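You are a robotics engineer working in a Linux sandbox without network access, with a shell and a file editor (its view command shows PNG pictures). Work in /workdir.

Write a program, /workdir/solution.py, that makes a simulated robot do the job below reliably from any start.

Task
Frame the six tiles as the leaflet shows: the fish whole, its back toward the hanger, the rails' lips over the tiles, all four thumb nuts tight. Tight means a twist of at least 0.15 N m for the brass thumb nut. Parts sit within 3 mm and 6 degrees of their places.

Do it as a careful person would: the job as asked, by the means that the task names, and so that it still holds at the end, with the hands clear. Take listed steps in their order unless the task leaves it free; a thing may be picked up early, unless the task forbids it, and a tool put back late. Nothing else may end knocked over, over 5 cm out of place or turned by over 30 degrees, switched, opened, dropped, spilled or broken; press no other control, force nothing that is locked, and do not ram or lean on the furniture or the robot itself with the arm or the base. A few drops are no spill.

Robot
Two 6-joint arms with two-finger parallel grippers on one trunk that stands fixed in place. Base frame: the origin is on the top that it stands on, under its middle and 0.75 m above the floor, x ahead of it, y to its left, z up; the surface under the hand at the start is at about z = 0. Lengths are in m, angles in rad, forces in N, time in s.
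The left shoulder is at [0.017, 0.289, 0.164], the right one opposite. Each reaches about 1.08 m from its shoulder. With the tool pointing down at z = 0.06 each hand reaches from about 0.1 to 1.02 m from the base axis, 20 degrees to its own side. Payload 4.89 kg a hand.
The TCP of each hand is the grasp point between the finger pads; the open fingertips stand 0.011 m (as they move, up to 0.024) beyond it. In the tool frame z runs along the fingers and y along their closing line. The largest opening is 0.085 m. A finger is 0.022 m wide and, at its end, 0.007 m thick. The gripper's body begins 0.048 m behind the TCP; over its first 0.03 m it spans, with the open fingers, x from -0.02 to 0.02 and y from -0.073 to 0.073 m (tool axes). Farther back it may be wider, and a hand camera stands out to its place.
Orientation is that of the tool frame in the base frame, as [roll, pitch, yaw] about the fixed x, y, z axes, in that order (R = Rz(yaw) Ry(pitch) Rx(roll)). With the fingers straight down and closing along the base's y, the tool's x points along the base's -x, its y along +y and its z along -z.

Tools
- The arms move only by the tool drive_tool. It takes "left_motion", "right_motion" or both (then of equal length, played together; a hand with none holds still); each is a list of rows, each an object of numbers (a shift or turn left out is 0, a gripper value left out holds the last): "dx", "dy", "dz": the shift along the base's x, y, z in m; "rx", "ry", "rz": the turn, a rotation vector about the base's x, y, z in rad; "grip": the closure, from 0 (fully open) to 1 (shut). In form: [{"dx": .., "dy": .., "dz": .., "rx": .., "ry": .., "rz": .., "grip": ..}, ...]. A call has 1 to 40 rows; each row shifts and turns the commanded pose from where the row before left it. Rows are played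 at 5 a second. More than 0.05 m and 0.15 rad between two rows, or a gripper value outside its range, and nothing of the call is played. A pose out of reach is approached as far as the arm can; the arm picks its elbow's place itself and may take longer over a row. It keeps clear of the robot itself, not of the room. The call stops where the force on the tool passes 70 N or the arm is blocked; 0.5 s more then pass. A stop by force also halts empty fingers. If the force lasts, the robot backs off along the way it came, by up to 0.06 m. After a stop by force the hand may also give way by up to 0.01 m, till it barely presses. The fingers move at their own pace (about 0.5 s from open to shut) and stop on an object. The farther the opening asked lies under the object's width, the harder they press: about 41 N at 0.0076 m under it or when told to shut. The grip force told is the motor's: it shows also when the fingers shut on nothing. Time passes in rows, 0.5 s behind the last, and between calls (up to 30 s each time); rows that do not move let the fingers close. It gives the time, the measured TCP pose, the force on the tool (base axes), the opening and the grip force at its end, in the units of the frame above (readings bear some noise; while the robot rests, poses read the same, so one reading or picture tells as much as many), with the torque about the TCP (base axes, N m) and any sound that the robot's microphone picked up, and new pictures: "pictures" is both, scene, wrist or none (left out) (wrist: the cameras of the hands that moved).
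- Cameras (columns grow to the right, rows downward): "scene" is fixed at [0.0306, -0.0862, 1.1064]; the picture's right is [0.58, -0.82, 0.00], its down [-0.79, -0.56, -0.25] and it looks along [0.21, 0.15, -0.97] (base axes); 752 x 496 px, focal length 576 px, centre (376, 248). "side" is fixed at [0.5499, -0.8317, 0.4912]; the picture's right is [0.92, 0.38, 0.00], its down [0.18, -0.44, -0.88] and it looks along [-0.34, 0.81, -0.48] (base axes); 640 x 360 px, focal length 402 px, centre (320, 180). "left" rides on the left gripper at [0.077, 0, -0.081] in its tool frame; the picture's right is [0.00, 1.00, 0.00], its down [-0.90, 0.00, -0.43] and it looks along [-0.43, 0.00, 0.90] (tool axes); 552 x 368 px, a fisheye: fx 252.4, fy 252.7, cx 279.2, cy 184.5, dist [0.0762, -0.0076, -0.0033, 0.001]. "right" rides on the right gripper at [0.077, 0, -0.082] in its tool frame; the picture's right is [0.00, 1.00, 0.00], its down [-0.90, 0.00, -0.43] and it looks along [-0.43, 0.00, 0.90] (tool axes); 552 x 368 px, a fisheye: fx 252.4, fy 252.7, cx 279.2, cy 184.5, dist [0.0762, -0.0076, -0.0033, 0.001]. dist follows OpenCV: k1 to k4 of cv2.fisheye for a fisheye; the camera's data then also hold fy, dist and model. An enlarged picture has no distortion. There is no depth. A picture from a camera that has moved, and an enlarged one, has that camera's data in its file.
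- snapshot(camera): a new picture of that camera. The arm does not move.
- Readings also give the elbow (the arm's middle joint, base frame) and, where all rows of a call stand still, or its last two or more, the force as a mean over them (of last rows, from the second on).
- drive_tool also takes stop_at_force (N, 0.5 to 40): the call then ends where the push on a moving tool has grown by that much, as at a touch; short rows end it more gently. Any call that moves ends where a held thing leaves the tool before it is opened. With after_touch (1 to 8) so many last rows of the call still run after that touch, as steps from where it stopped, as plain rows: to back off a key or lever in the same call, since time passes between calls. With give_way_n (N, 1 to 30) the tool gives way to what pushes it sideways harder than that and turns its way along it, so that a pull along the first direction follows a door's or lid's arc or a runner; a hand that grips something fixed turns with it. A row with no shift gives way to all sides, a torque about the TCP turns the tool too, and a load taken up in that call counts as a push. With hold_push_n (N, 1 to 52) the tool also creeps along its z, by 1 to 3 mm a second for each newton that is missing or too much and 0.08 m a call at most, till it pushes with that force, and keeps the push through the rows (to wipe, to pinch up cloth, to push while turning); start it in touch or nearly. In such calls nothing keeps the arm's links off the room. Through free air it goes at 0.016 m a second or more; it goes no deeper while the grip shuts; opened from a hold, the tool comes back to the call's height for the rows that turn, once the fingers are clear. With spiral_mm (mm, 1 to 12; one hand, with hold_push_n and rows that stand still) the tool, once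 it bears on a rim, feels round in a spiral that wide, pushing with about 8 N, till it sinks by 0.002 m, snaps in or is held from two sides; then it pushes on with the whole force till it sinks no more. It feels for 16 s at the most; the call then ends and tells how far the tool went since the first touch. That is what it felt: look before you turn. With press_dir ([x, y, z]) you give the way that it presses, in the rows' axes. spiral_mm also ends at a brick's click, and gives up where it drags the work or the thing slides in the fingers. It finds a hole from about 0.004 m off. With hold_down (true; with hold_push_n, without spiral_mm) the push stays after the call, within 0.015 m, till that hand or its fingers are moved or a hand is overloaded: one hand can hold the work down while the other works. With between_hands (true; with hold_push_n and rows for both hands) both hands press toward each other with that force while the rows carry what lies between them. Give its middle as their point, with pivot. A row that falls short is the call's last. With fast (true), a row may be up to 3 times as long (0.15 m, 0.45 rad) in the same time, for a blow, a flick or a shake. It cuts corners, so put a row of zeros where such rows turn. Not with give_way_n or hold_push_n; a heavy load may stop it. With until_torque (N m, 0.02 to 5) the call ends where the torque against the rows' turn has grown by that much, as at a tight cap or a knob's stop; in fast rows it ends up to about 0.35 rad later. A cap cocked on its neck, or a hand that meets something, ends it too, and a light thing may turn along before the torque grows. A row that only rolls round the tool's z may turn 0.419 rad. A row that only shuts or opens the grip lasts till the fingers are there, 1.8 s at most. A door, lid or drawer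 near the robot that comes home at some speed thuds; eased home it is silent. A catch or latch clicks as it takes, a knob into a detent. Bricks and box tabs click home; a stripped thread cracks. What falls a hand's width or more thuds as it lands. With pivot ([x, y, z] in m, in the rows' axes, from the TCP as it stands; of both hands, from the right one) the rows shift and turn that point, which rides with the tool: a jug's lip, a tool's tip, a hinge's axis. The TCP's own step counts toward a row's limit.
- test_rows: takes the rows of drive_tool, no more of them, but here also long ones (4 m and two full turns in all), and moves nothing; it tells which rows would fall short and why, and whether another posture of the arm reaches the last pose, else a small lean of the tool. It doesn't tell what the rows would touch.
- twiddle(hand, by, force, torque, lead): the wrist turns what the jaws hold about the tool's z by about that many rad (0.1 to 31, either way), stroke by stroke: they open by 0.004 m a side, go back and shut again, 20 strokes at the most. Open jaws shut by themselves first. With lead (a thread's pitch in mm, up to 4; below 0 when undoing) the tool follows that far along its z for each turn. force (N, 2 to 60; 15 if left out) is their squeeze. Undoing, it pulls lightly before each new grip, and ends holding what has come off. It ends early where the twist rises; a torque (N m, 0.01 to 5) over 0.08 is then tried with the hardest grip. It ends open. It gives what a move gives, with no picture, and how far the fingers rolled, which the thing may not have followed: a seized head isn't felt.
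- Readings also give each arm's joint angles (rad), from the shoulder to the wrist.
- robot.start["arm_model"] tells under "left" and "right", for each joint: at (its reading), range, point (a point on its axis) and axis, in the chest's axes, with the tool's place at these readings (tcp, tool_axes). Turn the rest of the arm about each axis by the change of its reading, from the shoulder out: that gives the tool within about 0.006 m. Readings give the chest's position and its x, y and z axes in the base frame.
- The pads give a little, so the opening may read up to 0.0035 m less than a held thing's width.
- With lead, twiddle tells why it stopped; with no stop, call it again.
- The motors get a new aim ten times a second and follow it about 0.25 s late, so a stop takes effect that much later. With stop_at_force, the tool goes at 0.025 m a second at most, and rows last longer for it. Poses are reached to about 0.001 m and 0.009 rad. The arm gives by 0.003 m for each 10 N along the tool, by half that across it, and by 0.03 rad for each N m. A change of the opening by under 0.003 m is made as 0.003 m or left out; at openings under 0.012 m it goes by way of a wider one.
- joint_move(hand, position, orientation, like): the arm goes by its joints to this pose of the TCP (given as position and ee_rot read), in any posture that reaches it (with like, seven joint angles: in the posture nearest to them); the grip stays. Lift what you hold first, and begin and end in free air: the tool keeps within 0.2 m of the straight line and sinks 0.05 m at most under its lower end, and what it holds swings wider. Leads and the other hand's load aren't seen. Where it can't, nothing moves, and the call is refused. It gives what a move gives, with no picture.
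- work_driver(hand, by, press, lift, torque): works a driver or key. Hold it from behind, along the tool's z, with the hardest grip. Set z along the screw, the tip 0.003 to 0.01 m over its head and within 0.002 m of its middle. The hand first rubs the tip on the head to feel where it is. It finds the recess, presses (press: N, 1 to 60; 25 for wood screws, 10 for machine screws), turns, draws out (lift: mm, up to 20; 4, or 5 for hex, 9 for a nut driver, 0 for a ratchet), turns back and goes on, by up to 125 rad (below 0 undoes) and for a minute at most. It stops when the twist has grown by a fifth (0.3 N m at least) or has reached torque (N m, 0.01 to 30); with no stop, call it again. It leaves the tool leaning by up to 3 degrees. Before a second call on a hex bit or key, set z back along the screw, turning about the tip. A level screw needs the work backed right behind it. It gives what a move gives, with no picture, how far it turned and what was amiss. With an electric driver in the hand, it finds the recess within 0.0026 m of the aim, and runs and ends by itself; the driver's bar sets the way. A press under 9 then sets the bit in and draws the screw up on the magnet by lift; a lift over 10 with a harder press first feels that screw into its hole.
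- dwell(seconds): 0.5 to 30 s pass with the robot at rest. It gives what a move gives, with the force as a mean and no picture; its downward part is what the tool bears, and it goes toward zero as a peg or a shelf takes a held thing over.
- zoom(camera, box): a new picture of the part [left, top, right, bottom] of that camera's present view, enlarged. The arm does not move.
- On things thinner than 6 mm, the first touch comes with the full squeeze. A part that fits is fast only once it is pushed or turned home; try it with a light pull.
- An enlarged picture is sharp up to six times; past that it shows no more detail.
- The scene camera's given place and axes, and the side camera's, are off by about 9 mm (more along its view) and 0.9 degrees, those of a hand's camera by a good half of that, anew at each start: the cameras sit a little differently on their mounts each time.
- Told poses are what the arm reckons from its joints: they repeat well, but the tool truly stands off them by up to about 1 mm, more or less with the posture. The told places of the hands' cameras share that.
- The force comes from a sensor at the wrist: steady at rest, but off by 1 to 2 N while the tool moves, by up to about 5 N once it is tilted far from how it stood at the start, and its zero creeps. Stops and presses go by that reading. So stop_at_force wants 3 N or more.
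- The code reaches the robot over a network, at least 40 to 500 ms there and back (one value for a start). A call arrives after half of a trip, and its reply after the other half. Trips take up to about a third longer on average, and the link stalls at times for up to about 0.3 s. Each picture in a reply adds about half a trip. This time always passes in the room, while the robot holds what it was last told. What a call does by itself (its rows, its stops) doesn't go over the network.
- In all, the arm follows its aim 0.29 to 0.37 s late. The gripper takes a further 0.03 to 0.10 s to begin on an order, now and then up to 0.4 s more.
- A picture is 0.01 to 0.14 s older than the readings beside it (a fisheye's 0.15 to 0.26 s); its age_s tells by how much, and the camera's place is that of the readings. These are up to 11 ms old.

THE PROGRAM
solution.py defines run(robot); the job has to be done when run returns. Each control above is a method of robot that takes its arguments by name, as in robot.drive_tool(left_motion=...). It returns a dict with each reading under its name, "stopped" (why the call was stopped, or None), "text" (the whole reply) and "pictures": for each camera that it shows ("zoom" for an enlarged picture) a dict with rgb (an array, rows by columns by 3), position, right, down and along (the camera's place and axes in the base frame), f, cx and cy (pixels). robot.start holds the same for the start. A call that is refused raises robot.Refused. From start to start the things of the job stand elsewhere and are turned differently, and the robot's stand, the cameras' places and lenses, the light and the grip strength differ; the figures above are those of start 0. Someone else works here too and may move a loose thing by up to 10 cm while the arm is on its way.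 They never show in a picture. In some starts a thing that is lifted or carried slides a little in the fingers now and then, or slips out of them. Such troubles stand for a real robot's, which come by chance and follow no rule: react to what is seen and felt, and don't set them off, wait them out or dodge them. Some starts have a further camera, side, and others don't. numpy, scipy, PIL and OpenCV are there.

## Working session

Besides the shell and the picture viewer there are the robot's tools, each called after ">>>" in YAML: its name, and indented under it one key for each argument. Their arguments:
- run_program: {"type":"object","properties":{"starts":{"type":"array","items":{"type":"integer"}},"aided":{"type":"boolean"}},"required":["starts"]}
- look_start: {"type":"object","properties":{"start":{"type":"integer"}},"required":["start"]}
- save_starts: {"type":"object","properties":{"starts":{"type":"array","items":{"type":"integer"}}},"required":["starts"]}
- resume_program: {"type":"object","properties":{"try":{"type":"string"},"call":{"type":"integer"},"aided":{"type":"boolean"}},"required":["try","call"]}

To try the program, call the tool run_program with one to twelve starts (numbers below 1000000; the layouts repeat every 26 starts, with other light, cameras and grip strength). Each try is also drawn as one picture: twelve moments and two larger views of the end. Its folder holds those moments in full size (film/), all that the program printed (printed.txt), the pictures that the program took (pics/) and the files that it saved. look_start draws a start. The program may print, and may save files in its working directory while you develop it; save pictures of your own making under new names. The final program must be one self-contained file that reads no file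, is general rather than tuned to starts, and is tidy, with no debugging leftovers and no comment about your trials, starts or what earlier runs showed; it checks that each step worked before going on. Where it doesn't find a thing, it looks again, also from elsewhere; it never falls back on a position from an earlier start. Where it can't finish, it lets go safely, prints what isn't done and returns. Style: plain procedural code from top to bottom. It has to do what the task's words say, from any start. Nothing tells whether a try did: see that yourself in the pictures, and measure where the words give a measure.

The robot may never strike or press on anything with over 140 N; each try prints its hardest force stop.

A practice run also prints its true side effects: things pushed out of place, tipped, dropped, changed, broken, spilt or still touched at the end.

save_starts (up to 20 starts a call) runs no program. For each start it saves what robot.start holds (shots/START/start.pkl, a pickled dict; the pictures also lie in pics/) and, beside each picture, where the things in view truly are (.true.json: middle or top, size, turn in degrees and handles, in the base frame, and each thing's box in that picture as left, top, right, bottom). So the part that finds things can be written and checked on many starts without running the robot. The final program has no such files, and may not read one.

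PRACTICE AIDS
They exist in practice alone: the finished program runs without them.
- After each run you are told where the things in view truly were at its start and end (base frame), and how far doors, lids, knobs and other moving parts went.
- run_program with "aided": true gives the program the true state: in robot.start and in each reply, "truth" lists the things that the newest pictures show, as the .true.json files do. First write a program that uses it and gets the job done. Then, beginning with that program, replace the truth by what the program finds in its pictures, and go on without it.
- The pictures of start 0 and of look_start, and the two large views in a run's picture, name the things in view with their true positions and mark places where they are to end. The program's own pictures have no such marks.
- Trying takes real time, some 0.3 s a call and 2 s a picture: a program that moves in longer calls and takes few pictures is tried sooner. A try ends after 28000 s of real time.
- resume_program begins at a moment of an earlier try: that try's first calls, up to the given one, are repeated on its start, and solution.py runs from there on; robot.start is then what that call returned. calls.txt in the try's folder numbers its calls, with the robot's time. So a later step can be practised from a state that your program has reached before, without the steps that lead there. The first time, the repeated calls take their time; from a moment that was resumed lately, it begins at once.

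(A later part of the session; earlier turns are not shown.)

>>> run_program:
  starts: [20,21,1,3,4,5]
  aided: true

```text
start 20: the program ran to its end; ended at 592 s after 430 calls; force stops 0; side effects: none; picture: runs/020_start20/film.png
truly, at the start (base frame, m): picture backboard middle [0.316, -0.03, 0.019], turned -90.0 degrees; blue picture tile middle [0.465, -0.027, 0.005], turned -150.0 degrees; pink picture tile middle [0.137, -0.084, 0.005], turned 145.0 degrees; yellow picture tile middle [0.259, 0.174, 0.005], turned 54.0 degrees; green picture tile middle [0.305, 0.265, 0.005], turned 46.0 degrees; purple picture tile middle [0.171, 0.067, 0.005], turned 57.0 degrees; orange picture tile middle [0.354, 0.176, 0.005], turned -31.0 degrees; short frame rail middle [0.338, -0.253, 0.008], turned 80.0 degrees; long frame rail middle [0.445, 0.189, 0.008], turned -94.0 degrees; short frame rail middle [0.101, -0.274, 0.008], turned -30.0 degrees; long frame rail middle [0.433, -0.18, 0.008], turned 90.0 degrees; brass thumb nut middle [0.31, -0.385, 0.007], turned 121.0 degrees; brass thumb nut middle [0.496, -0.324, 0.007], turned -20.0 degrees; brass thumb nut middle [0.458, -0.436, 0.007], turned 151.0 degrees; brass thumb nut middle [0.36, -0.373, 0.007], turned 163.0 degrees; tile picture leaflet middle [0.616, -0.057, 0.133], turned -88.0 degrees
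truly, at the end (base frame, m): picture backboard middle [0.316, -0.03, 0.019], turned -90.0 degrees; blue picture tile middle [0.33, 0.021, 0.019], turned -90.0 degrees; pink picture tile middle [0.331, -0.029, 0.019], turned -90.0 degrees; yellow picture tile middle [0.331, -0.08, 0.019], turned -90.0 degrees; green picture tile middle [0.28, 0.023, 0.019], turned -90.0 degrees; purple picture tile middle [0.28, -0.029, 0.019], turned -90.0 degrees; orange picture tile middle [0.28, -0.08, 0.019], turned -90.0 degrees; short frame rail middle [0.306, 0.056, 0.022], turned 180.0 degrees; long frame rail middle [0.245, -0.029, 0.022], turned -90.0 degrees; short frame rail middle [0.305, -0.115, 0.022], turned 0.0 degrees; long frame rail middle [0.444, -0.178, 0.008], turned 91.0 degrees; brass thumb nut middle [0.31, -0.385, 0.007], turned 121.0 degrees; brass thumb nut middle [0.496, -0.324, 0.007], turned -20.0 degrees; brass thumb nut middle [0.458, -0.436, 0.007], turned 151.0 degrees; brass thumb nut middle [0.36, -0.373, 0.007], turned 163.0 degrees; tile picture leaflet middle [0.616, -0.057, 0.133], turned -88.0 degrees
gave up

start 21: the program ran to its end; ended at 262 s after 138 calls; force stops 0; side effects: none; picture: runs/020_start21/film.png
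truly, at the start (base frame, m): picture backboard middle [0.343, 0.028, 0.019], turned -173.0 degrees; blue picture tile middle [0.093, 0.152, 0.005], turned -95.0 degrees; pink picture tile middle [0.206, 0.258, 0.005], turned 160.0 degrees; yellow picture tile middle [0.295, 0.314, 0.005], turned -152.0 degrees; green picture tile middle [0.545, 0.23, 0.005], turned 169.0 degrees; purple picture tile middle [0.294, 0.395, 0.005], turned 128.0 degrees; orange picture tile middle [0.358, 0.218, 0.005], turned -13.0 degrees; short frame rail middle [0.231, -0.173, 0.008], turned -159.0 degrees; long frame rail middle [0.484, 0.027, 0.008], turned -89.0 degrees; short frame rail middle [0.059, -0.198, 0.008], turned 10.0 degrees; long frame rail middle [0.399, -0.183, 0.008], turned 76.0 degrees; brass thumb nut middle [0.286, -0.316, 0.007], turned -108.0 degrees; brass thumb nut middle [0.352, -0.344, 0.007], turned -131.0 degrees; brass thumb nut middle [0.281, -0.439, 0.007], turned 6.0 degrees; brass thumb nut middle [0.425, -0.348, 0.007], turned -107.0 degrees; tile picture leaflet middle [0.619, -0.03, 0.133], turned -90.0 degrees
truly, at the end (base frame, m): picture backboard middle [0.343, 0.028, 0.019], turned -173.0 degrees; blue picture tile middle [0.189, 0.12, 0.005], turned -102.0 degrees; pink picture tile middle [0.346, 0.013, 0.019], turned -173.0 degrees; yellow picture tile middle [0.295, 0.314, 0.005], turned -152.0 degrees; green picture tile middle [0.545, 0.23, 0.005], turned 169.0 degrees; purple picture tile middle [0.294, 0.395, 0.005], turned 128.0 degrees; orange picture tile middle [0.358, 0.218, 0.005], turned -13.0 degrees; short frame rail middle [0.231, -0.173, 0.008], turned -159.0 degrees; long frame rail middle [0.484, 0.027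, 0.008], turned -89.0 degrees; short frame rail middle [0.059, -0.198, 0.008], turned 10.0 degrees; long frame rail middle [0.399, -0.183, 0.008], turned 76.0 degrees; brass thumb nut middle [0.286, -0.316, 0.007], turned -108.0 degrees; brass thumb nut middle [0.352, -0.344, 0.007], turned -131.0 degrees; brass thumb nut middle [0.281, -0.439, 0.007], turned 6.0 degrees; brass thumb nut middle [0.425, -0.348, 0.007], turned -107.0 degrees; steel spindle middle [0.233, 0.639, 0.041], turned 90.0 degrees
gave up

start 1: the program ran to its end; ended at 375 s after 208 calls; force stops 0; side effects: none; picture: runs/020_start1/film.png
truly, at the start (base frame, m): picture backboard middle [0.301, 0.058, 0.019], turned -90.0 degrees; blue picture tile middle [0.279, 0.28, 0.005], turned 92.0 degrees; pink picture tile middle [0.277, 0.4, 0.005], turned 23.0 degrees; yellow picture tile middle [0.272, 0.508, 0.005], turned 177.0 degrees; green picture tile middle [0.162, 0.26, 0.005], turned -5.0 degrees; purple picture tile middle [0.301, 0.208, 0.005], turned 91.0 degrees; orange picture tile middle [0.366, 0.307, 0.005], turned -48.0 degrees; short frame rail middle [0.318, -0.113, 0.008], turned 162.0 degrees; long frame rail middle [0.459, 0.15, 0.008], turned -91.0 degrees; short frame rail middle [0.406, -0.268, 0.008], turned 107.0 degrees; long frame rail middle [0.433, -0.08, 0.008], turned 90.0 degrees; brass thumb nut middle [0.245, -0.209, 0.007], turned -4.0 degrees; brass thumb nut middle [0.13, -0.164, 0.007], turned 30.0 degrees; brass thumb nut middle [0.49, -0.002, 0.007], turned 49.0 degrees; brass thumb nut middle [0.185, -0.172, 0.007], turned 21.0 degrees; tile picture leaflet middle [0.628, 0.09, 0.133], turned -89.0 degrees
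truly, at the end (base frame, m): picture backboard middle [0.301, 0.058, 0.019], turned -90.0 degrees; blue picture tile middle [0.316, 0.109, 0.019], turned -90.0 degrees; pink picture tile middle [0.315, 0.057, 0.019], turned -90.0 degrees; yellow picture tile middle [0.263, 0.33, 0.005], turned 176.0 degrees; green picture tile middle [0.162, 0.26, 0.005], turned -5.0 degrees; purple picture tile middle [0.243, 0.28, 0.005], turned 86.0 degrees; orange picture tile middle [0.366, 0.307, 0.005], turned -48.0 degrees; short frame rail middle [0.318, -0.113, 0.008], turned 162.0 degrees; long frame rail middle [0.459, 0.15, 0.008], turned -91.0 degrees; short frame rail middle [0.406, -0.268, 0.008], turned 107.0 degrees; long frame rail middle [0.433, -0.08, 0.008], turned 90.0 degrees; brass thumb nut middle [0.245, -0.209, 0.007], turned -4.0 degrees; brass thumb nut middle [0.13, -0.164, 0.007], turned 30.0 degrees; brass thumb nut middle [0.49, -0.002, 0.007], turned 49.0 degrees; brass thumb nut middle [0.185, -0.172, 0.007], turned 21.0 degrees; plaster mould leaflet middle [0.409, -0.82, 0.133], turned -90.0 degrees
Not done: yellow tile, purple tile, green tile, orange tile, short rail at the tail, short rail at the head, long rail at the back, long rail at the belly, thumb nut 1, thumb nut 2, thumb nut 3, thumb nut 4

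start 3: the program ran to its end; ended at 506 s after 338 calls; force stops 0; side effects: none; picture: runs/020_start3/film.png
truly, at the start (base frame, m): picture backboard middle [0.23, 0.011, 0.019], turned -148.0 degrees; blue picture tile middle [0.318, 0.308, 0.005], turned -101.0 degrees; pink picture tile middle [0.354, 0.414, 0.005], turned 175.0 degrees; yellow picture tile middle [0.268, 0.388, 0.005], turned -98.0 degrees; green picture tile middle [0.502, 0.33, 0.005], turned -158.0 degrees; purple picture tile middle [0.286, 0.182, 0.005], turned -80.0 degrees; orange picture tile middle [0.146, 0.275, 0.005], turned 134.0 degrees; short frame rail middle [0.4, -0.192, 0.008], turned 98.0 degrees; long frame rail middle [0.417, 0.158, 0.008], turned -90.0 degrees; short frame rail middle [0.162, -0.196, 0.008], turned 167.0 degrees; long frame rail middle [0.464, -0.059, 0.008], turned -83.0 degrees; brass thumb nut middle [0.412, -0.426, 0.007], turned -92.0 degrees; brass thumb nut middle [0.212, -0.306, 0.007], turned 52.0 degrees; brass thumb nut middle [0.521, -0.249, 0.007], turned -146.0 degrees; brass thumb nut middle [0.404, -0.323, 0.007], turned 40.0 degrees; tile picture leaflet middle [0.617, 0.013, 0.133], turned -93.0 degrees
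truly, at the end (base frame, m): picture backboard middle [0.23, 0.01, 0.019], turned -148.0 degrees; blue picture tile middle [0.28, 0.026, 0.019], turned -148.0 degrees; pink picture tile middle [0.237, -0.002, 0.019], turned -148.0 degrees; yellow picture tile middle [0.194, -0.028, 0.019], turned -148.0 degrees; green picture tile middle [0.252, 0.07, 0.019], turned -148.0 degrees; purple picture tile middle [0.21, 0.042, 0.019], turned -148.0 degrees; orange picture tile middle [0.163, 0.019, 0.019], turned -149.0 degrees; short frame rail middle [0.4, -0.192, 0.008], turned 98.0 degrees; long frame rail middle [0.417, 0.158, 0.008], turned -90.0 degrees; short frame rail middle [0.162, -0.196, 0.008], turned 167.0 degrees; long frame rail middle [0.464, -0.059, 0.008], turned -83.0 degrees; brass thumb nut middle [0.412, -0.426, 0.007], turned -92.0 degrees; brass thumb nut middle [0.212, -0.306, 0.007], turned 52.0 degrees; brass thumb nut middle [0.521, -0.249, 0.007], turned -146.0 degrees; brass thumb nut middle [0.404, -0.323, 0.007], turned 40.0 degrees
gave up

start 4: the program ran to its end; ended at 408 s after 265 calls; force stops 0; side effects: none; picture: runs/020_start4/film.png
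truly, at the start (base frame, m): picture backboard middle [0.266, 0.02, 0.019], turned -90.0 degrees; blue picture tile middle [0.019, 0.213, 0.005], turned 136.0 degrees; pink picture tile middle [0.089, 0.054, 0.005], turned -165.0 degrees; yellow picture tile middle [0.329, 0.255, 0.005], turned 156.0 degrees; green picture tile middle [0.249, 0.434, 0.005], turned 44.0 degrees; purple picture tile middle [0.19, 0.269, 0.005], turned 58.0 degrees; orange picture tile middle [0.464, 0.299, 0.005], turned -150.0 degrees; short frame rail middle [-0.015, -0.192, 0.008], turned -64.0 degrees; long frame rail middle [0.291, 0.161, 0.008], turned 177.0 degrees; short frame rail middle [0.119, -0.129, 0.008], turned 0.0 degrees; long frame rail middle [0.413, -0.045, 0.008], turned 108.0 degrees; brass thumb nut middle [0.133, -0.03, 0.007], turned 109.0 degrees; brass thumb nut middle [0.196, -0.384, 0.007], turned -162.0 degrees; brass thumb nut middle [0.27, -0.352, 0.007], turned -158.0 degrees; brass thumb nut middle [0.311, -0.245, 0.007], turned 63.0 degrees; unfired bud vase middle [0.53, -0.46, 0.038], turned -90.0 degrees
truly, at the end (base frame, m): picture backboard middle [0.266, 0.02, 0.019], turned -90.0 degrees; blue picture tile middle [0.281, 0.072, 0.019], turned -90.0 degrees; pink picture tile middle [0.281, 0.019, 0.019], turned -90.0 degrees; yellow picture tile middle [0.28, -0.032, 0.019], turned -90.0 degrees; green picture tile middle [0.249, 0.434, 0.005], turned 44.0 degrees; purple picture tile middle [0.23, 0.02, 0.019], turned -90.0 degrees; orange picture tile middle [0.464, 0.299, 0.005], turned -150.0 degrees; short frame rail middle [-0.015, -0.192, 0.008], turned -64.0 degrees; long frame rail middle [0.291, 0.161, 0.008], turned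 177.0 degrees; short frame rail middle [0.119, -0.129, 0.008], turned 0.0 degrees; long frame rail middle [0.413, -0.045, 0.008], turned 108.0 degrees; brass thumb nut middle [0.133, -0.03, 0.007], turned 109.0 degrees; brass thumb nut middle [0.196, -0.384, 0.007], turned -162.0 degrees; brass thumb nut middle [0.27, -0.352, 0.007], turned -158.0 degrees; brass thumb nut middle [0.311, -0.245, 0.007], turned 63.0 degrees; plaster mould leaflet middle [0.359, -0.87, 0.133], turned -90.0 degrees
Not done: green tile, orange tile, short rail at the tail, short rail at the head, long rail at the back, long rail at the belly, thumb nut 1, thumb nut 2, thumb nut 3, thumb nut 4

start 5: the program ran to its end; ended at 908 s after 705 calls; force stops 0; side effects: none; picture: runs/020_start5/film.png
truly, at the start (base frame, m): picture backboard middle [0.294, -0.039, 0.019], turned -83.0 degrees; blue picture tile middle [0.445, 0.045, 0.005], turned 172.0 degrees; pink picture tile middle [0.179, 0.125, 0.005], turned -108.0 degrees; yellow picture tile middle [0.094, 0.174, 0.005], turned 36.0 degrees; green picture tile middle [0.381, 0.298, 0.005], turned -49.0 degrees; purple picture tile middle [0.221, 0.256, 0.005], turned -100.0 degrees; orange picture tile middle [0.222, 0.342, 0.005], turned 53.0 degrees; short frame rail middle [0.336, -0.209, 0.008], turned -1.0 degrees; long frame rail middle [0.463, 0.317, 0.008], turned -90.0 degrees; short frame rail middle [0.172, -0.233, 0.008], turned -171.0 degrees; long frame rail middle [0.408, -0.397, 0.008], turned 163.0 degrees; brass thumb nut middle [0.146, -0.086, 0.007], turned 96.0 degrees; brass thumb nut middle [0.191, -0.376, 0.007], turned -119.0 degrees; brass thumb nut middle [0.079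, -0.023, 0.007], turned 130.0 degrees; brass thumb nut middle [0.425, -0.305, 0.007], turned 32.0 degrees; tile picture leaflet middle [0.622, -0.094, 0.133], turned -89.0 degrees
truly, at the end (base frame, m): picture backboard middle [0.293, -0.039, 0.019], turned -83.0 degrees; blue picture tile middle [0.301, 0.013, 0.019], turned -82.0 degrees; pink picture tile middle [0.307, -0.038, 0.019], turned -83.0 degrees; yellow picture tile middle [0.314, -0.087, 0.019], turned -83.0 degrees; green picture tile middle [0.251, 0.006, 0.019], turned -83.0 degrees; purple picture tile middle [0.256, -0.044, 0.019], turned -83.0 degrees; orange picture tile middle [0.264, -0.094, 0.019], turned -83.0 degrees; short frame rail middle [0.293, -0.125, 0.022], turned 7.0 degrees; long frame rail middle [0.463, 0.312, 0.008], turned -90.0 degrees; short frame rail middle [0.271, 0.044, 0.022], turned -173.0 degrees; long frame rail middle [0.408, -0.397, 0.008], turned 163.0 degrees; brass thumb nut middle [0.146, -0.086, 0.007], turned 96.0 degrees; brass thumb nut middle [0.191, -0.376, 0.007], turned -119.0 degrees; brass thumb nut middle [0.079, -0.023, 0.007], turned 130.0 degrees; brass thumb nut middle [0.425, -0.305, 0.007], turned 32.0 degrees; steel spindle middle [0.233, 0.639, 0.041], turned 90.0 degrees
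Not done: long rail at the back, long rail at the belly, thumb nut 1, thumb nut 2, thumb nut 3, thumb nut 4
```

```bash
cd /workdir && for s in 20 21 1 3 4 5; do echo "== $s"; grep -v -E "^ *[0-9]+ (load \[.* (0\.[6-9][0-9]*|1)$|board \[|confirm [a-z ]+ [A-Za-z]+ \[|grasp)" runs/020_start$s/log.txt | cut -c1-150 | tail -n 16; done
```

```text
== 20
 488 confirm fallback long rail 0.639
 495 plan long rail at the belly right [0.438, -0.18, 0.033, -1.569, -0.0] [0.245, -0.029, 0.047, -1.572, -0.0] 1 0
 497 confirm fallback long rail 0.604
 507 load [-0.1, 0.1, -0.5, 0.0, -0.2, -0.0] 0.291
 515 plan long rail at the belly right [0.437, -0.179, 0.033, -1.566, -0.0] [0.245, -0.029, 0.047, -1.572, -0.0] 1 0
 517 confirm fallback long rail 0.612
 527 load [-0.0, 0.1, -0.5, 0.0, 0.1, -0.0] 0.331
 535 plan long rail at the belly right [0.437, -0.179, 0.033, -1.566, -0.0] [0.245, -0.029, 0.047, -1.572, -0.0] 1 0
 538 confirm fallback long rail 0.636
 545 STOP stopped in row 2 (right hand): the held thing left the tool; the commanded pose is now the measured one
 545 DROPPED long rail [0.44, -0.178, 0.085, -1.568, 0.002]
 545 plan long rail at the belly right [0.446, 0.189, 0.033, -1.64, -0.0] [0.245, -0.029, 0.047, -1.572, -0.0] 1 0
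 549 confirm fallback long rail 0.695
 566 down 0.25 [-1.9, -2.2, 8.2]
 571 slot long rail at the belly [0.6, 0.2, -0.3, 0.8, -0.3, 0.0] 0.75
 592 GIVE UP
== 21
  52 calibrated left 9 0.964
  96 calibrated right 9 0.906
 150 plan pink tile right [0.206, 0.259, 0.026, 2.796, -0.0] [0.346, 0.014, 0.04, 3.261, -0.0] 1 0
 181 down -0.437 [-0.24, 0.09]
 185 slot pink tile [-0.3, 0.5, -0.6, 0.2, 0.1, -0.1] 0.923
 185 plan blue tile right [0.093, 0.152, 0.026, 1.489, -0.0] [0.396, 0.02, 0.04, 0.12, -0.0] 1 0
 198 STOP stopped in row 2 (right hand): the held thing left the tool; the commanded pose is now the measured one
 198 DROPPED tile [0.094, 0.153, 0.085, 1.477, -0.0]
 220 plan blue tile left [0.099, 0.159, 0.026, -1.216, -0.0] [0.396, 0.02, 0.04, -3.022, -0.0] 1 0
 234 STOP stopped in row 9 (left hand): the held thing left the tool; the commanded pose is now the measured one
 234 DROPPED tile [0.268, 0.08, 0.085, -2.234, -0.002]
 262 GIVE UP
== 1
 196 down -0.319 [0.22, 0.296]
 200 slot pink tile [0.2, 1.1, -0.2, -0.4, -0.2, -0.1] 0.907
 207 nudge [0.0, 1.0] 1.17 0.4
 213 slot pink tile [0.1, -0.6, -0.3, -0.3, -0.3, -0.1] 0.673
 213 plan blue tile right [0.277, 0.28, 0.026, 1.626, -0.0] [0.316, 0.109, 0.04, -1.574, -0.0] 1 0
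 246 down -0.804 [0.071, -0.151]
 250 slot blue tile [-0.9, 0.5, -0.9, -0.1, 0.1, 0.2] 0.918
 259 nudge [-1.0, 0.0] 0.991 0.181
 265 slot blue tile [0.8, 0.5, -1.0, -0.1, -0.1, 0.1] 0.85
 265 plan None left [0.272, 0.507, 0.026, -0.054, 0.262] [0.262, 0.33, 0.026, -0.054, 0.262] 1 None
 290 plan yellow tile right [0.263, 0.33, 0.026, -0.058, -0.0] [0.316, 0.007, 0.04, 1.569, -0.0] 1 0
 309 plan yellow tile right [0.263, 0.33, 0.026, -0.066, -0.0] [0.316, 0.007, 0.04, 1.569, -0.0] 1 0
 323 plan yellow tile right [0.263, 0.33, 0.026, -0.065, -0.0] [0.316, 0.007, 0.04, 1.569, -0.0] 1 0
 333 plan yellow tile right [0.263, 0.33, 0.026, -0.064, -0.0] [0.316, 0.007, 0.04, 1.569, -0.0] 1 0
 346 plan yellow tile right [0.263, 0.33, 0.026, -0.066, -0.0] [0.316, 0.007, 0.04, 1.569, -0.0] 1 0
 358 plan yellow tile right [0.263, 0.33, 0.026, -0.066, -0.0] [0.316, 0.007, 0.04, 1.569, -0.0] 1 0
== 3
 341 nudge [-1.0, 0.0] 8.95 0.351
 345 slot green tile [0.7, -1.6, -0.3, 0.8, 0.2, -0.1] 0.851
 353 nudge [0.0, -1.0] 1.72 0.701
 357 slot green tile [0.7, -1.4, -0.2, 0.8, 0.0, 0.1] 0.875
 362 nudge [0.0, -1.0] 1.56 0.76
 366 slot green tile [0.8, -1.2, -0.2, 0.8, -0.2, -0.0] 0.925
 373 nudge [0.0, -1.0] 1.33 1.3
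 378 slot green tile [0.7, -1.2, -0.2, 0.8, 0.0, 0.1] 0.9
 378 plan orange tile right [0.147, 0.276, 0.026, 2.337, -0.0] [0.16, 0.023, 0.04, 3.7, -0.0] 1 0
 404 STOP stopped in row 4 (right hand): the held thing left the tool; the commanded pose is now the measured one
 404 DROPPED tile [0.15, 0.213, 0.086, 2.685, -0.003]
 419 plan orange tile right [0.151, 0.254, 0.026, 2.399, -0.0] [0.16, 0.023, 0.04, 3.7, -0.0] 1 0
 448 load [2.1, 0.6, 0.0, 0.1, -1.4, -0.2] 0.468
 455 STOP stopped in row 1 (right hand): the held thing left the tool; the commanded pose is now the measured one
 455 DROPPED tile [0.163, 0.025, 0.053, 3.703, -0.004]
 506 GIVE UP
== 4
 250 slot yellow tile [0.7, -0.1, -0.8, -0.2, 0.5, -0.3] 0.81
 257 nudge [1.0, 0.0] 0.883 0.886
 262 slot yellow tile [0.1, -0.1, -0.8, -0.3, 0.5, 0.0] 0.793
 262 plan purple tile right [0.189, 0.271, 0.026, 2.597, -0.0] [0.23, 0.02, 0.04, -0.001, -0.0] 1 0
 278 plan purple tile right [0.189, 0.27, 0.026, 2.588, -0.0] [0.23, 0.02, 0.04, -0.001, -0.0] 1 0
 281 confirm fallback tile 0.165
 295 plan purple tile right [0.232, 0.338, 0.026, -0.529, -0.0] [0.23, 0.02, 0.04, 3.141, -0.0] 1 0
 336 down -1.79 [-0.139, 0.619]
 340 slot purple tile [0.1, 0.3, -0.7, 0.4, -0.1, 0.2] 0.866
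 340 plan green tile right [0.25, 0.434, 0.026, 2.343, -0.0] [0.23, 0.081, 0.04, -0.001, -0.0] 1 0
 354 plan green tile right [0.249, 0.434, 0.026, 2.336, -0.0] [0.23, 0.081, 0.04, -0.001, -0.0] 1 0
 362 plan green tile right [0.249, 0.434, 0.026, 2.343, -0.0] [0.23, 0.081, 0.04, -0.001, -0.0] 1 0
 369 plan green tile right [0.25, 0.434, 0.026, 2.333, -0.0] [0.23, 0.081, 0.04, -0.001, -0.0] 1 0
 378 plan green tile right [0.249, 0.434, 0.026, 2.339, -0.0] [0.23, 0.081, 0.04, -0.001, -0.0] 1 0
 385 plan green tile right [0.25, 0.434, 0.026, 2.34, -0.0] [0.23, 0.081, 0.04, -0.001, -0.0] 1 0
 393 plan green tile right [0.249, 0.434, 0.026, 2.335, -0.0] [0.23, 0.081, 0.04, -0.001, -0.0] 1 0
== 5
 826 load [1.9, -0.4, -0.5, -0.0, 0.6, 0.1] 0.472
 832 on studs [-0.185, 0.173, 15.008, -0.493, -2.0]
 834 load [1.9, -0.4, -0.5, -0.0, 0.6, 0.1] 0.524
 838 on studs [0.042, -0.303, 14.808, -1.62, -2.0]
 840 load [1.9, -0.4, -0.5, -0.0, 0.6, 0.1] 0.497
 844 on studs [0.066, -0.074, 14.809, 0.59, -2.0]
 854 plan long rail at the back left [0.463, 0.313, 0.033, 1.576, -0.0] [0.341, -0.033, 0.047, 1.698, -0.0] 1 0
 856 confirm fallback long rail 0.633
 870 load [0.7, -0.1, 0.2, -0.0, -0.5, -0.1] 0.474
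 876 load [1.2, -0.4, -0.5, -0.0, 0.4, -0.3] 0.47
 879 on studs [-0.232, -0.47, 14.897, 0.457, -2.0]
 881 load [1.2, -0.3, -0.3, -0.0, 0.4, -0.1] 0.522
 884 on studs [-0.84, 0.012, 14.87, 3.399, -2.0]
 886 load [1.3, -0.3, -0.4, -0.0, 0.6, -0.1] 0.572
 890 on studs [0.188, -0.0, 14.777, 2.754, -2.0]
 892 load [0.9, -0.0, 1.0, -0.0, -0.4, 0.3] 0.406
```

```bash
cd /workdir && echo 20; awk '$1>=440 && $1<=510' runs/020_start20/log.txt | cut -c1-150; echo 1; awk '$1>=265 && $1<=335' runs/020_start1/log.txt | cut -c1-150; echo 4;  awk '$1>=262 && $1<=362' runs/020_start4/log.txt | cut -c1-150; echo 5; awk '$1>=440 && $1<=560' runs/020_start5/log.txt | cut -c1-150; grep calibrated runs/020_*/log.txt
```

```text
20
 441 plan short rail at the head right [0.274, -0.222, 0.033, -1.798, -0.0] [0.306, 0.055, 0.047, -0.001, -0.0] 1 0
 450 confirm short rail None [-0.5, -2.4, 0.0, 0.0, 0.0, 1.9]
 457 grasp right short rail [-0.0, -0.001, -0.0, -0.002, 0.002] 0.026 25.4
 463 load [-0.6, 0.0, 0.1, -0.1, 0.2, 0.1] 0.691
 463 board doubtful 0.67 0.705
 463 board [-0.1, -0.7, 0.4, -0.1, -0.1, 0.1] 0.67 0.734 [0.47, -0.208, -0.45]
 468 load [-0.6, 0.0, 0.1, -0.1, 0.2, 0.1] 0.736
 468 board [-1.5, 0.1, 0.8, -0.1, -0.1, -0.2] 0.758 0.816 [-0.478, -0.058, -0.13]
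 471 on studs [0.3, 0.057, 23.128, -2.458, -2.0]
 473 load [-0.5, 0.0, 0.1, -0.1, 0.3, 0.0] 0.694
 473 board [1.0, 0.1, 0.9, -0.1, -0.2, 0.1] 0.762 0.787 [0.116, -0.044, 0.199]
 480 down 1.33 [-0.6, -1.1, 0.5]
 483 board doubtful 0.679 0.364
 483 board [0.4, 0.0, 0.2, -0.2, -0.1, -0.1] 0.679 0.699 [0.685, -0.188, -0.743]
 483 slot short rail at the head [-0.8, -0.7, 0.6, 0.2, -0.2, 0.0] 0.655
 483 plan long rail at the belly right [0.434, -0.179, 0.033, -1.57, -0.0] [0.245, -0.029, 0.047, -1.572, -0.0] 1 0
 488 confirm fallback long rail 0.639
 488 confirm long rail None [0.6, 3.2, 0.0, 0.0, 0.0, 0.0]
 493 grasp right long rail [0.001, -0.0, 0.003, 0.003, 0.0] 0.036 0.1
 495 plan long rail at the belly right [0.438, -0.18, 0.033, -1.569, -0.0] [0.245, -0.029, 0.047, -1.572, -0.0] 1 0
 497 confirm fallback long rail 0.604
 497 confirm long rail None [0.1, 0.3, 0.0, 0.0, 0.0, 0.1]
 503 grasp right long rail [0.0, -0.0, 0.001, 0.002, 0.002] 0.026 24.1
 507 load [-0.1, 0.1, -0.5, 0.0, -0.2, -0.0] 0.291
1
 265 board [-0.3, 0.1, -0.2, 0.1, -0.0, 0.0] 0.96 0.943 [-0.036, 0.063, 0.005]
 265 slot blue tile [0.8, 0.5, -1.0, -0.1, -0.1, 0.1] 0.85
 265 plan None left [0.272, 0.507, 0.026, -0.054, 0.262] [0.262, 0.33, 0.026, -0.054, 0.262] 1 None
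 274 confirm tile yellow [-1.1, 0.7, 0.0, 0.0, 0.0, 0.1]
 280 grasp left tile [0.001, -0.0, 0.0, -0.005, -0.007] 0.0479 27.2
 290 plan yellow tile right [0.263, 0.33, 0.026, -0.058, -0.0] [0.316, 0.007, 0.04, 1.569, -0.0] 1 0
 302 confirm tile yellow [0.3, -0.4, 0.0, 0.0, 0.0, -0.4]
 307 grasp right tile [-0.0, -0.0, 0.004, -0.002, -0.0] 0.0581 0.5
 309 plan yellow tile right [0.263, 0.33, 0.026, -0.066, -0.0] [0.316, 0.007, 0.04, 1.569, -0.0] 1 0
 312 confirm tile yellow [-0.3, -0.1, 0.0, 0.0, 0.0, 0.1]
 320 grasp right tile [-0.0, 0.0, 0.003, -0.003, 0.0] 0.0581 0.3
 323 plan yellow tile right [0.263, 0.33, 0.026, -0.065, -0.0] [0.316, 0.007, 0.04, 1.569, -0.0] 1 0
 326 confirm tile yellow [-0.1, -0.1, 0.0, 0.0, 0.0, 0.1]
 330 grasp right tile [-0.001, -0.0, 0.003, -0.004, 0.0] 0.0581 0.6
 333 plan yellow tile right [0.263, 0.33, 0.026, -0.064, -0.0] [0.316, 0.007, 0.04, 1.569, -0.0] 1 0
 335 confirm tile yellow [-0.0, 0.0, 0.0, 0.0, 0.0, -0.1]
4
 262 board [0.2, -0.2, -0.5, -0.1, 0.1, 0.0] 0.937 0.901 [-0.052, -0.059, 0.048]
 262 slot yellow tile [0.1, -0.1, -0.8, -0.3, 0.5, 0.0] 0.793
 262 plan purple tile right [0.189, 0.271, 0.026, 2.597, -0.0] [0.23, 0.02, 0.04, -0.001, -0.0] 1 0
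 268 confirm tile purple [-0.4, -0.0, 0.0, 0.0, 0.0, -0.5]
 276 grasp right tile [0.0, -0.0, 0.0, 0.001, 0.0] 0 27.4
 278 plan purple tile right [0.189, 0.27, 0.026, 2.588, -0.0] [0.23, 0.02, 0.04, -0.001, -0.0] 1 0
 281 confirm fallback tile 0.165
 295 plan purple tile right [0.232, 0.338, 0.026, -0.529, -0.0] [0.23, 0.02, 0.04, 3.141, -0.0] 1 0
 311 confirm tile purple [-0.3, 0.3, 0.0, 0.0, 0.0, -0.2]
 320 grasp right tile [-0.001, 0.0, -0.0, -0.001, -0.002] 0.0479 34.5
 329 load [1.1, -0.1, -1.3, -0.0, -0.5, 0.0] 0.668
 329 board [-0.2, -0.4, -0.3, -0.0, 0.2, -0.0] 0.841 0.943 [-0.032, -0.045, 0.029]
 333 load [1.3, -0.0, -1.6, -0.0, -0.8, 0.0] 0.708
 333 board [0.2, 0.2, -0.3, 0.0, 0.4, -0.0] 0.804 0.885 [-0.09, 0.031, -0.016]
 336 down -1.79 [-0.139, 0.619]
 340 board [-0.2, 0.1, -0.3, 0.0, 0.2, -0.0] 0.814 0.86 [-0.035, -0.002, 0.038]
 340 slot purple tile [0.1, 0.3, -0.7, 0.4, -0.1, 0.2] 0.866
 340 plan green tile right [0.25, 0.434, 0.026, 2.343, -0.0] [0.23, 0.081, 0.04, -0.001, -0.0] 1 0
 349 confirm tile green [-0.2, 0.8, 0.0, 0.0, 0.0, -0.4]
 352 grasp right tile [-0.0, 0.0, 0.011, 0.001, -0.001] 0.0581 0.1
 354 plan green tile right [0.249, 0.434, 0.026, 2.336, -0.0] [0.23, 0.081, 0.04, -0.001, -0.0] 1 0
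 356 confirm tile green [0.1, -0.5, 0.0, 0.0, 0.0, 0.4]
 360 grasp right tile [-0.0, -0.0, 0.01, 0.003, -0.002] 0.0581 0.1
 362 plan green tile right [0.249, 0.434, 0.026, 2.343, -0.0] [0.23, 0.081, 0.04, -0.001, -0.0] 1 0
5
 442 confirm tile orange [-1.2, 0.6, 0.0, 0.0, 0.0, 0.1]
 448 grasp right tile [0.0, 0.0, 0.0, 0.004, 0.004] 0.048 30.7
 455 load [0.5, 0.4, -0.4, 0.0, 2.1, 0.0] 0.766
 455 board [-0.1, -1.4, -0.2, 0.1, 0.1, -0.0] 0.79 0.645 [-0.441, 0.064, 0.118]
 460 load [0.1, 0.3, -0.9, -0.0, 0.8, 0.1] 0.796
 460 board [0.2, 0.1, 0.1, -0.0, 0.2, -0.0] 0.751 0.839 [-0.002, 0.107, 0.074]
 466 down 1.18 [-0.653, 0.486]
 468 load [0.2, 0.3, -0.9, -0.0, 0.9, 0.1] 0.773
 468 board doubtful 0.674 0.222
 468 board [0.0, 0.1, -0.2, -0.1, 0.1, 0.0] 0.674 0.801 [-0.009, 0.126, 0.004]
 472 down 1.15 [0.537, 0.276]
 474 load [0.2, 0.3, -0.9, -0.0, 1.0, 0.1] 0.773
 474 board [-0.1, -0.1, -0.1, -0.1, 0.2, -0.0] 0.735 0.821 [-0.047, 0.085, -0.009]
 478 down -1.16 [0.314, 0.145]
 482 board [-0.2, -0.1, -0.2, -0.0, 0.1, -0.0] 0.755 0.758 [-0.164, 0.002, 0.137]
 482 slot orange tile [0.5, -9.2, -1.1, 0.2, -0.4, -0.3] 0.619
 491 nudge [0.0, -1.0] 9.36 -0.304
 495 board [-0.0, -0.2, -0.2, 0.1, 0.1, 0.0] 0.837 0.759 [-0.563, 0.025, 0.269]
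 495 slot orange tile [0.0, 2.9, -0.4, 0.2, 0.2, -0.2] 0.672
 495 plan short rail at the tail right [0.337, -0.208, 0.033, -0.02, -0.0] [0.292, -0.125, 0.047, 0.128, -0.0] 1 0
 500 confirm short rail None [-2.2, -1.0, 0.0, 0.0, 0.0, 0.6]
 504 grasp right short rail [0.001, 0.0, -0.0, 0.007, 0.002] 0.026 31.2
 508 load [-0.1, 0.2, -0.1, 0.1, -0.1, -0.2] 0.646
 508 board [-0.8, 0.3, -0.7, -0.1, 0.3, -0.2] 0.77 0.869 [-0.042, 0.098, -0.046]
 511 load [0.4, 0.2, 0.3, 0.2, 0.6, -0.2] 0.652
 511 board [1.1, 0.1, -0.6, 0.1, -0.2, 0.0] 0.774 0.484 [0.528, -0.037, 0.633]
 517 on studs [0.168, 0.479, 22.197, -1.612, 4.0]
 519 load [0.4, 0.2, 0.3, 0.2, 0.7, -0.2] 0.654
 519 board [-0.2, -0.4, -0.3, -0.3, 0.3, 0.2] 0.768 0.8 [0.312, 0.081, 0.23]
 524 down 0.311 [0.1, -0.2, 1.0]
 528 board [-0.3, 0.2, -0.3, -0.2, 0.2, -0.0] 0.707 0.776 [-0.227, 0.161, -0.166]
 528 slot short rail at the tail [-0.4, -0.3, 1.0, 0.2, 0.4, -0.2] 0.719
 528 plan short rail at the head left [0.171, -0.234, 0.033, 0.153, -0.0] [0.27, 0.044, 0.047, 0.128, -0.0] 1 0
 545 confirm short rail None [-0.7, -0.1, 0.0, 0.0, 0.0, -0.3]
 552 grasp left short rail [-0.0, 0.0, -0.0, 0.0, -0.003] 0.026 30.9
 557 load [1.1, -0.3, -0.3, -0.1, 0.7, 0.2] 0.876
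 557 board doubtful 0.671 0.64
 557 board [0.7, 1.3, -0.8, -0.0, 0.0, -0.3] 0.671 0.353 [-0.015, 0.045, -0.077]
runs/020_start1/log.txt:  58 calibrated left 9 0.95
runs/020_start1/log.txt: 107 calibrated right 9 0.934
runs/020_start20/log.txt:  47 calibrated left 9 0.945
runs/020_start20/log.txt:  86 calibrated right 9 0.935
runs/020_start21/log.txt:  52 calibrated left 9 0.964
runs/020_start21/log.txt:  96 calibrated right 9 0.906
runs/020_start3/log.txt:  47 calibrated left 9 0.924
runs/020_start3/log.txt:  86 calibrated right 9 0.907
runs/020_start4/log.txt:  49 calibrated left 9 0.917
runs/020_start4/log.txt:  91 calibrated right 9 0.9
runs/020_start5/log.txt:  50 calibrated left 9 0.829
runs/020_start5/log.txt:  91 calibrated right 9 0.888
```

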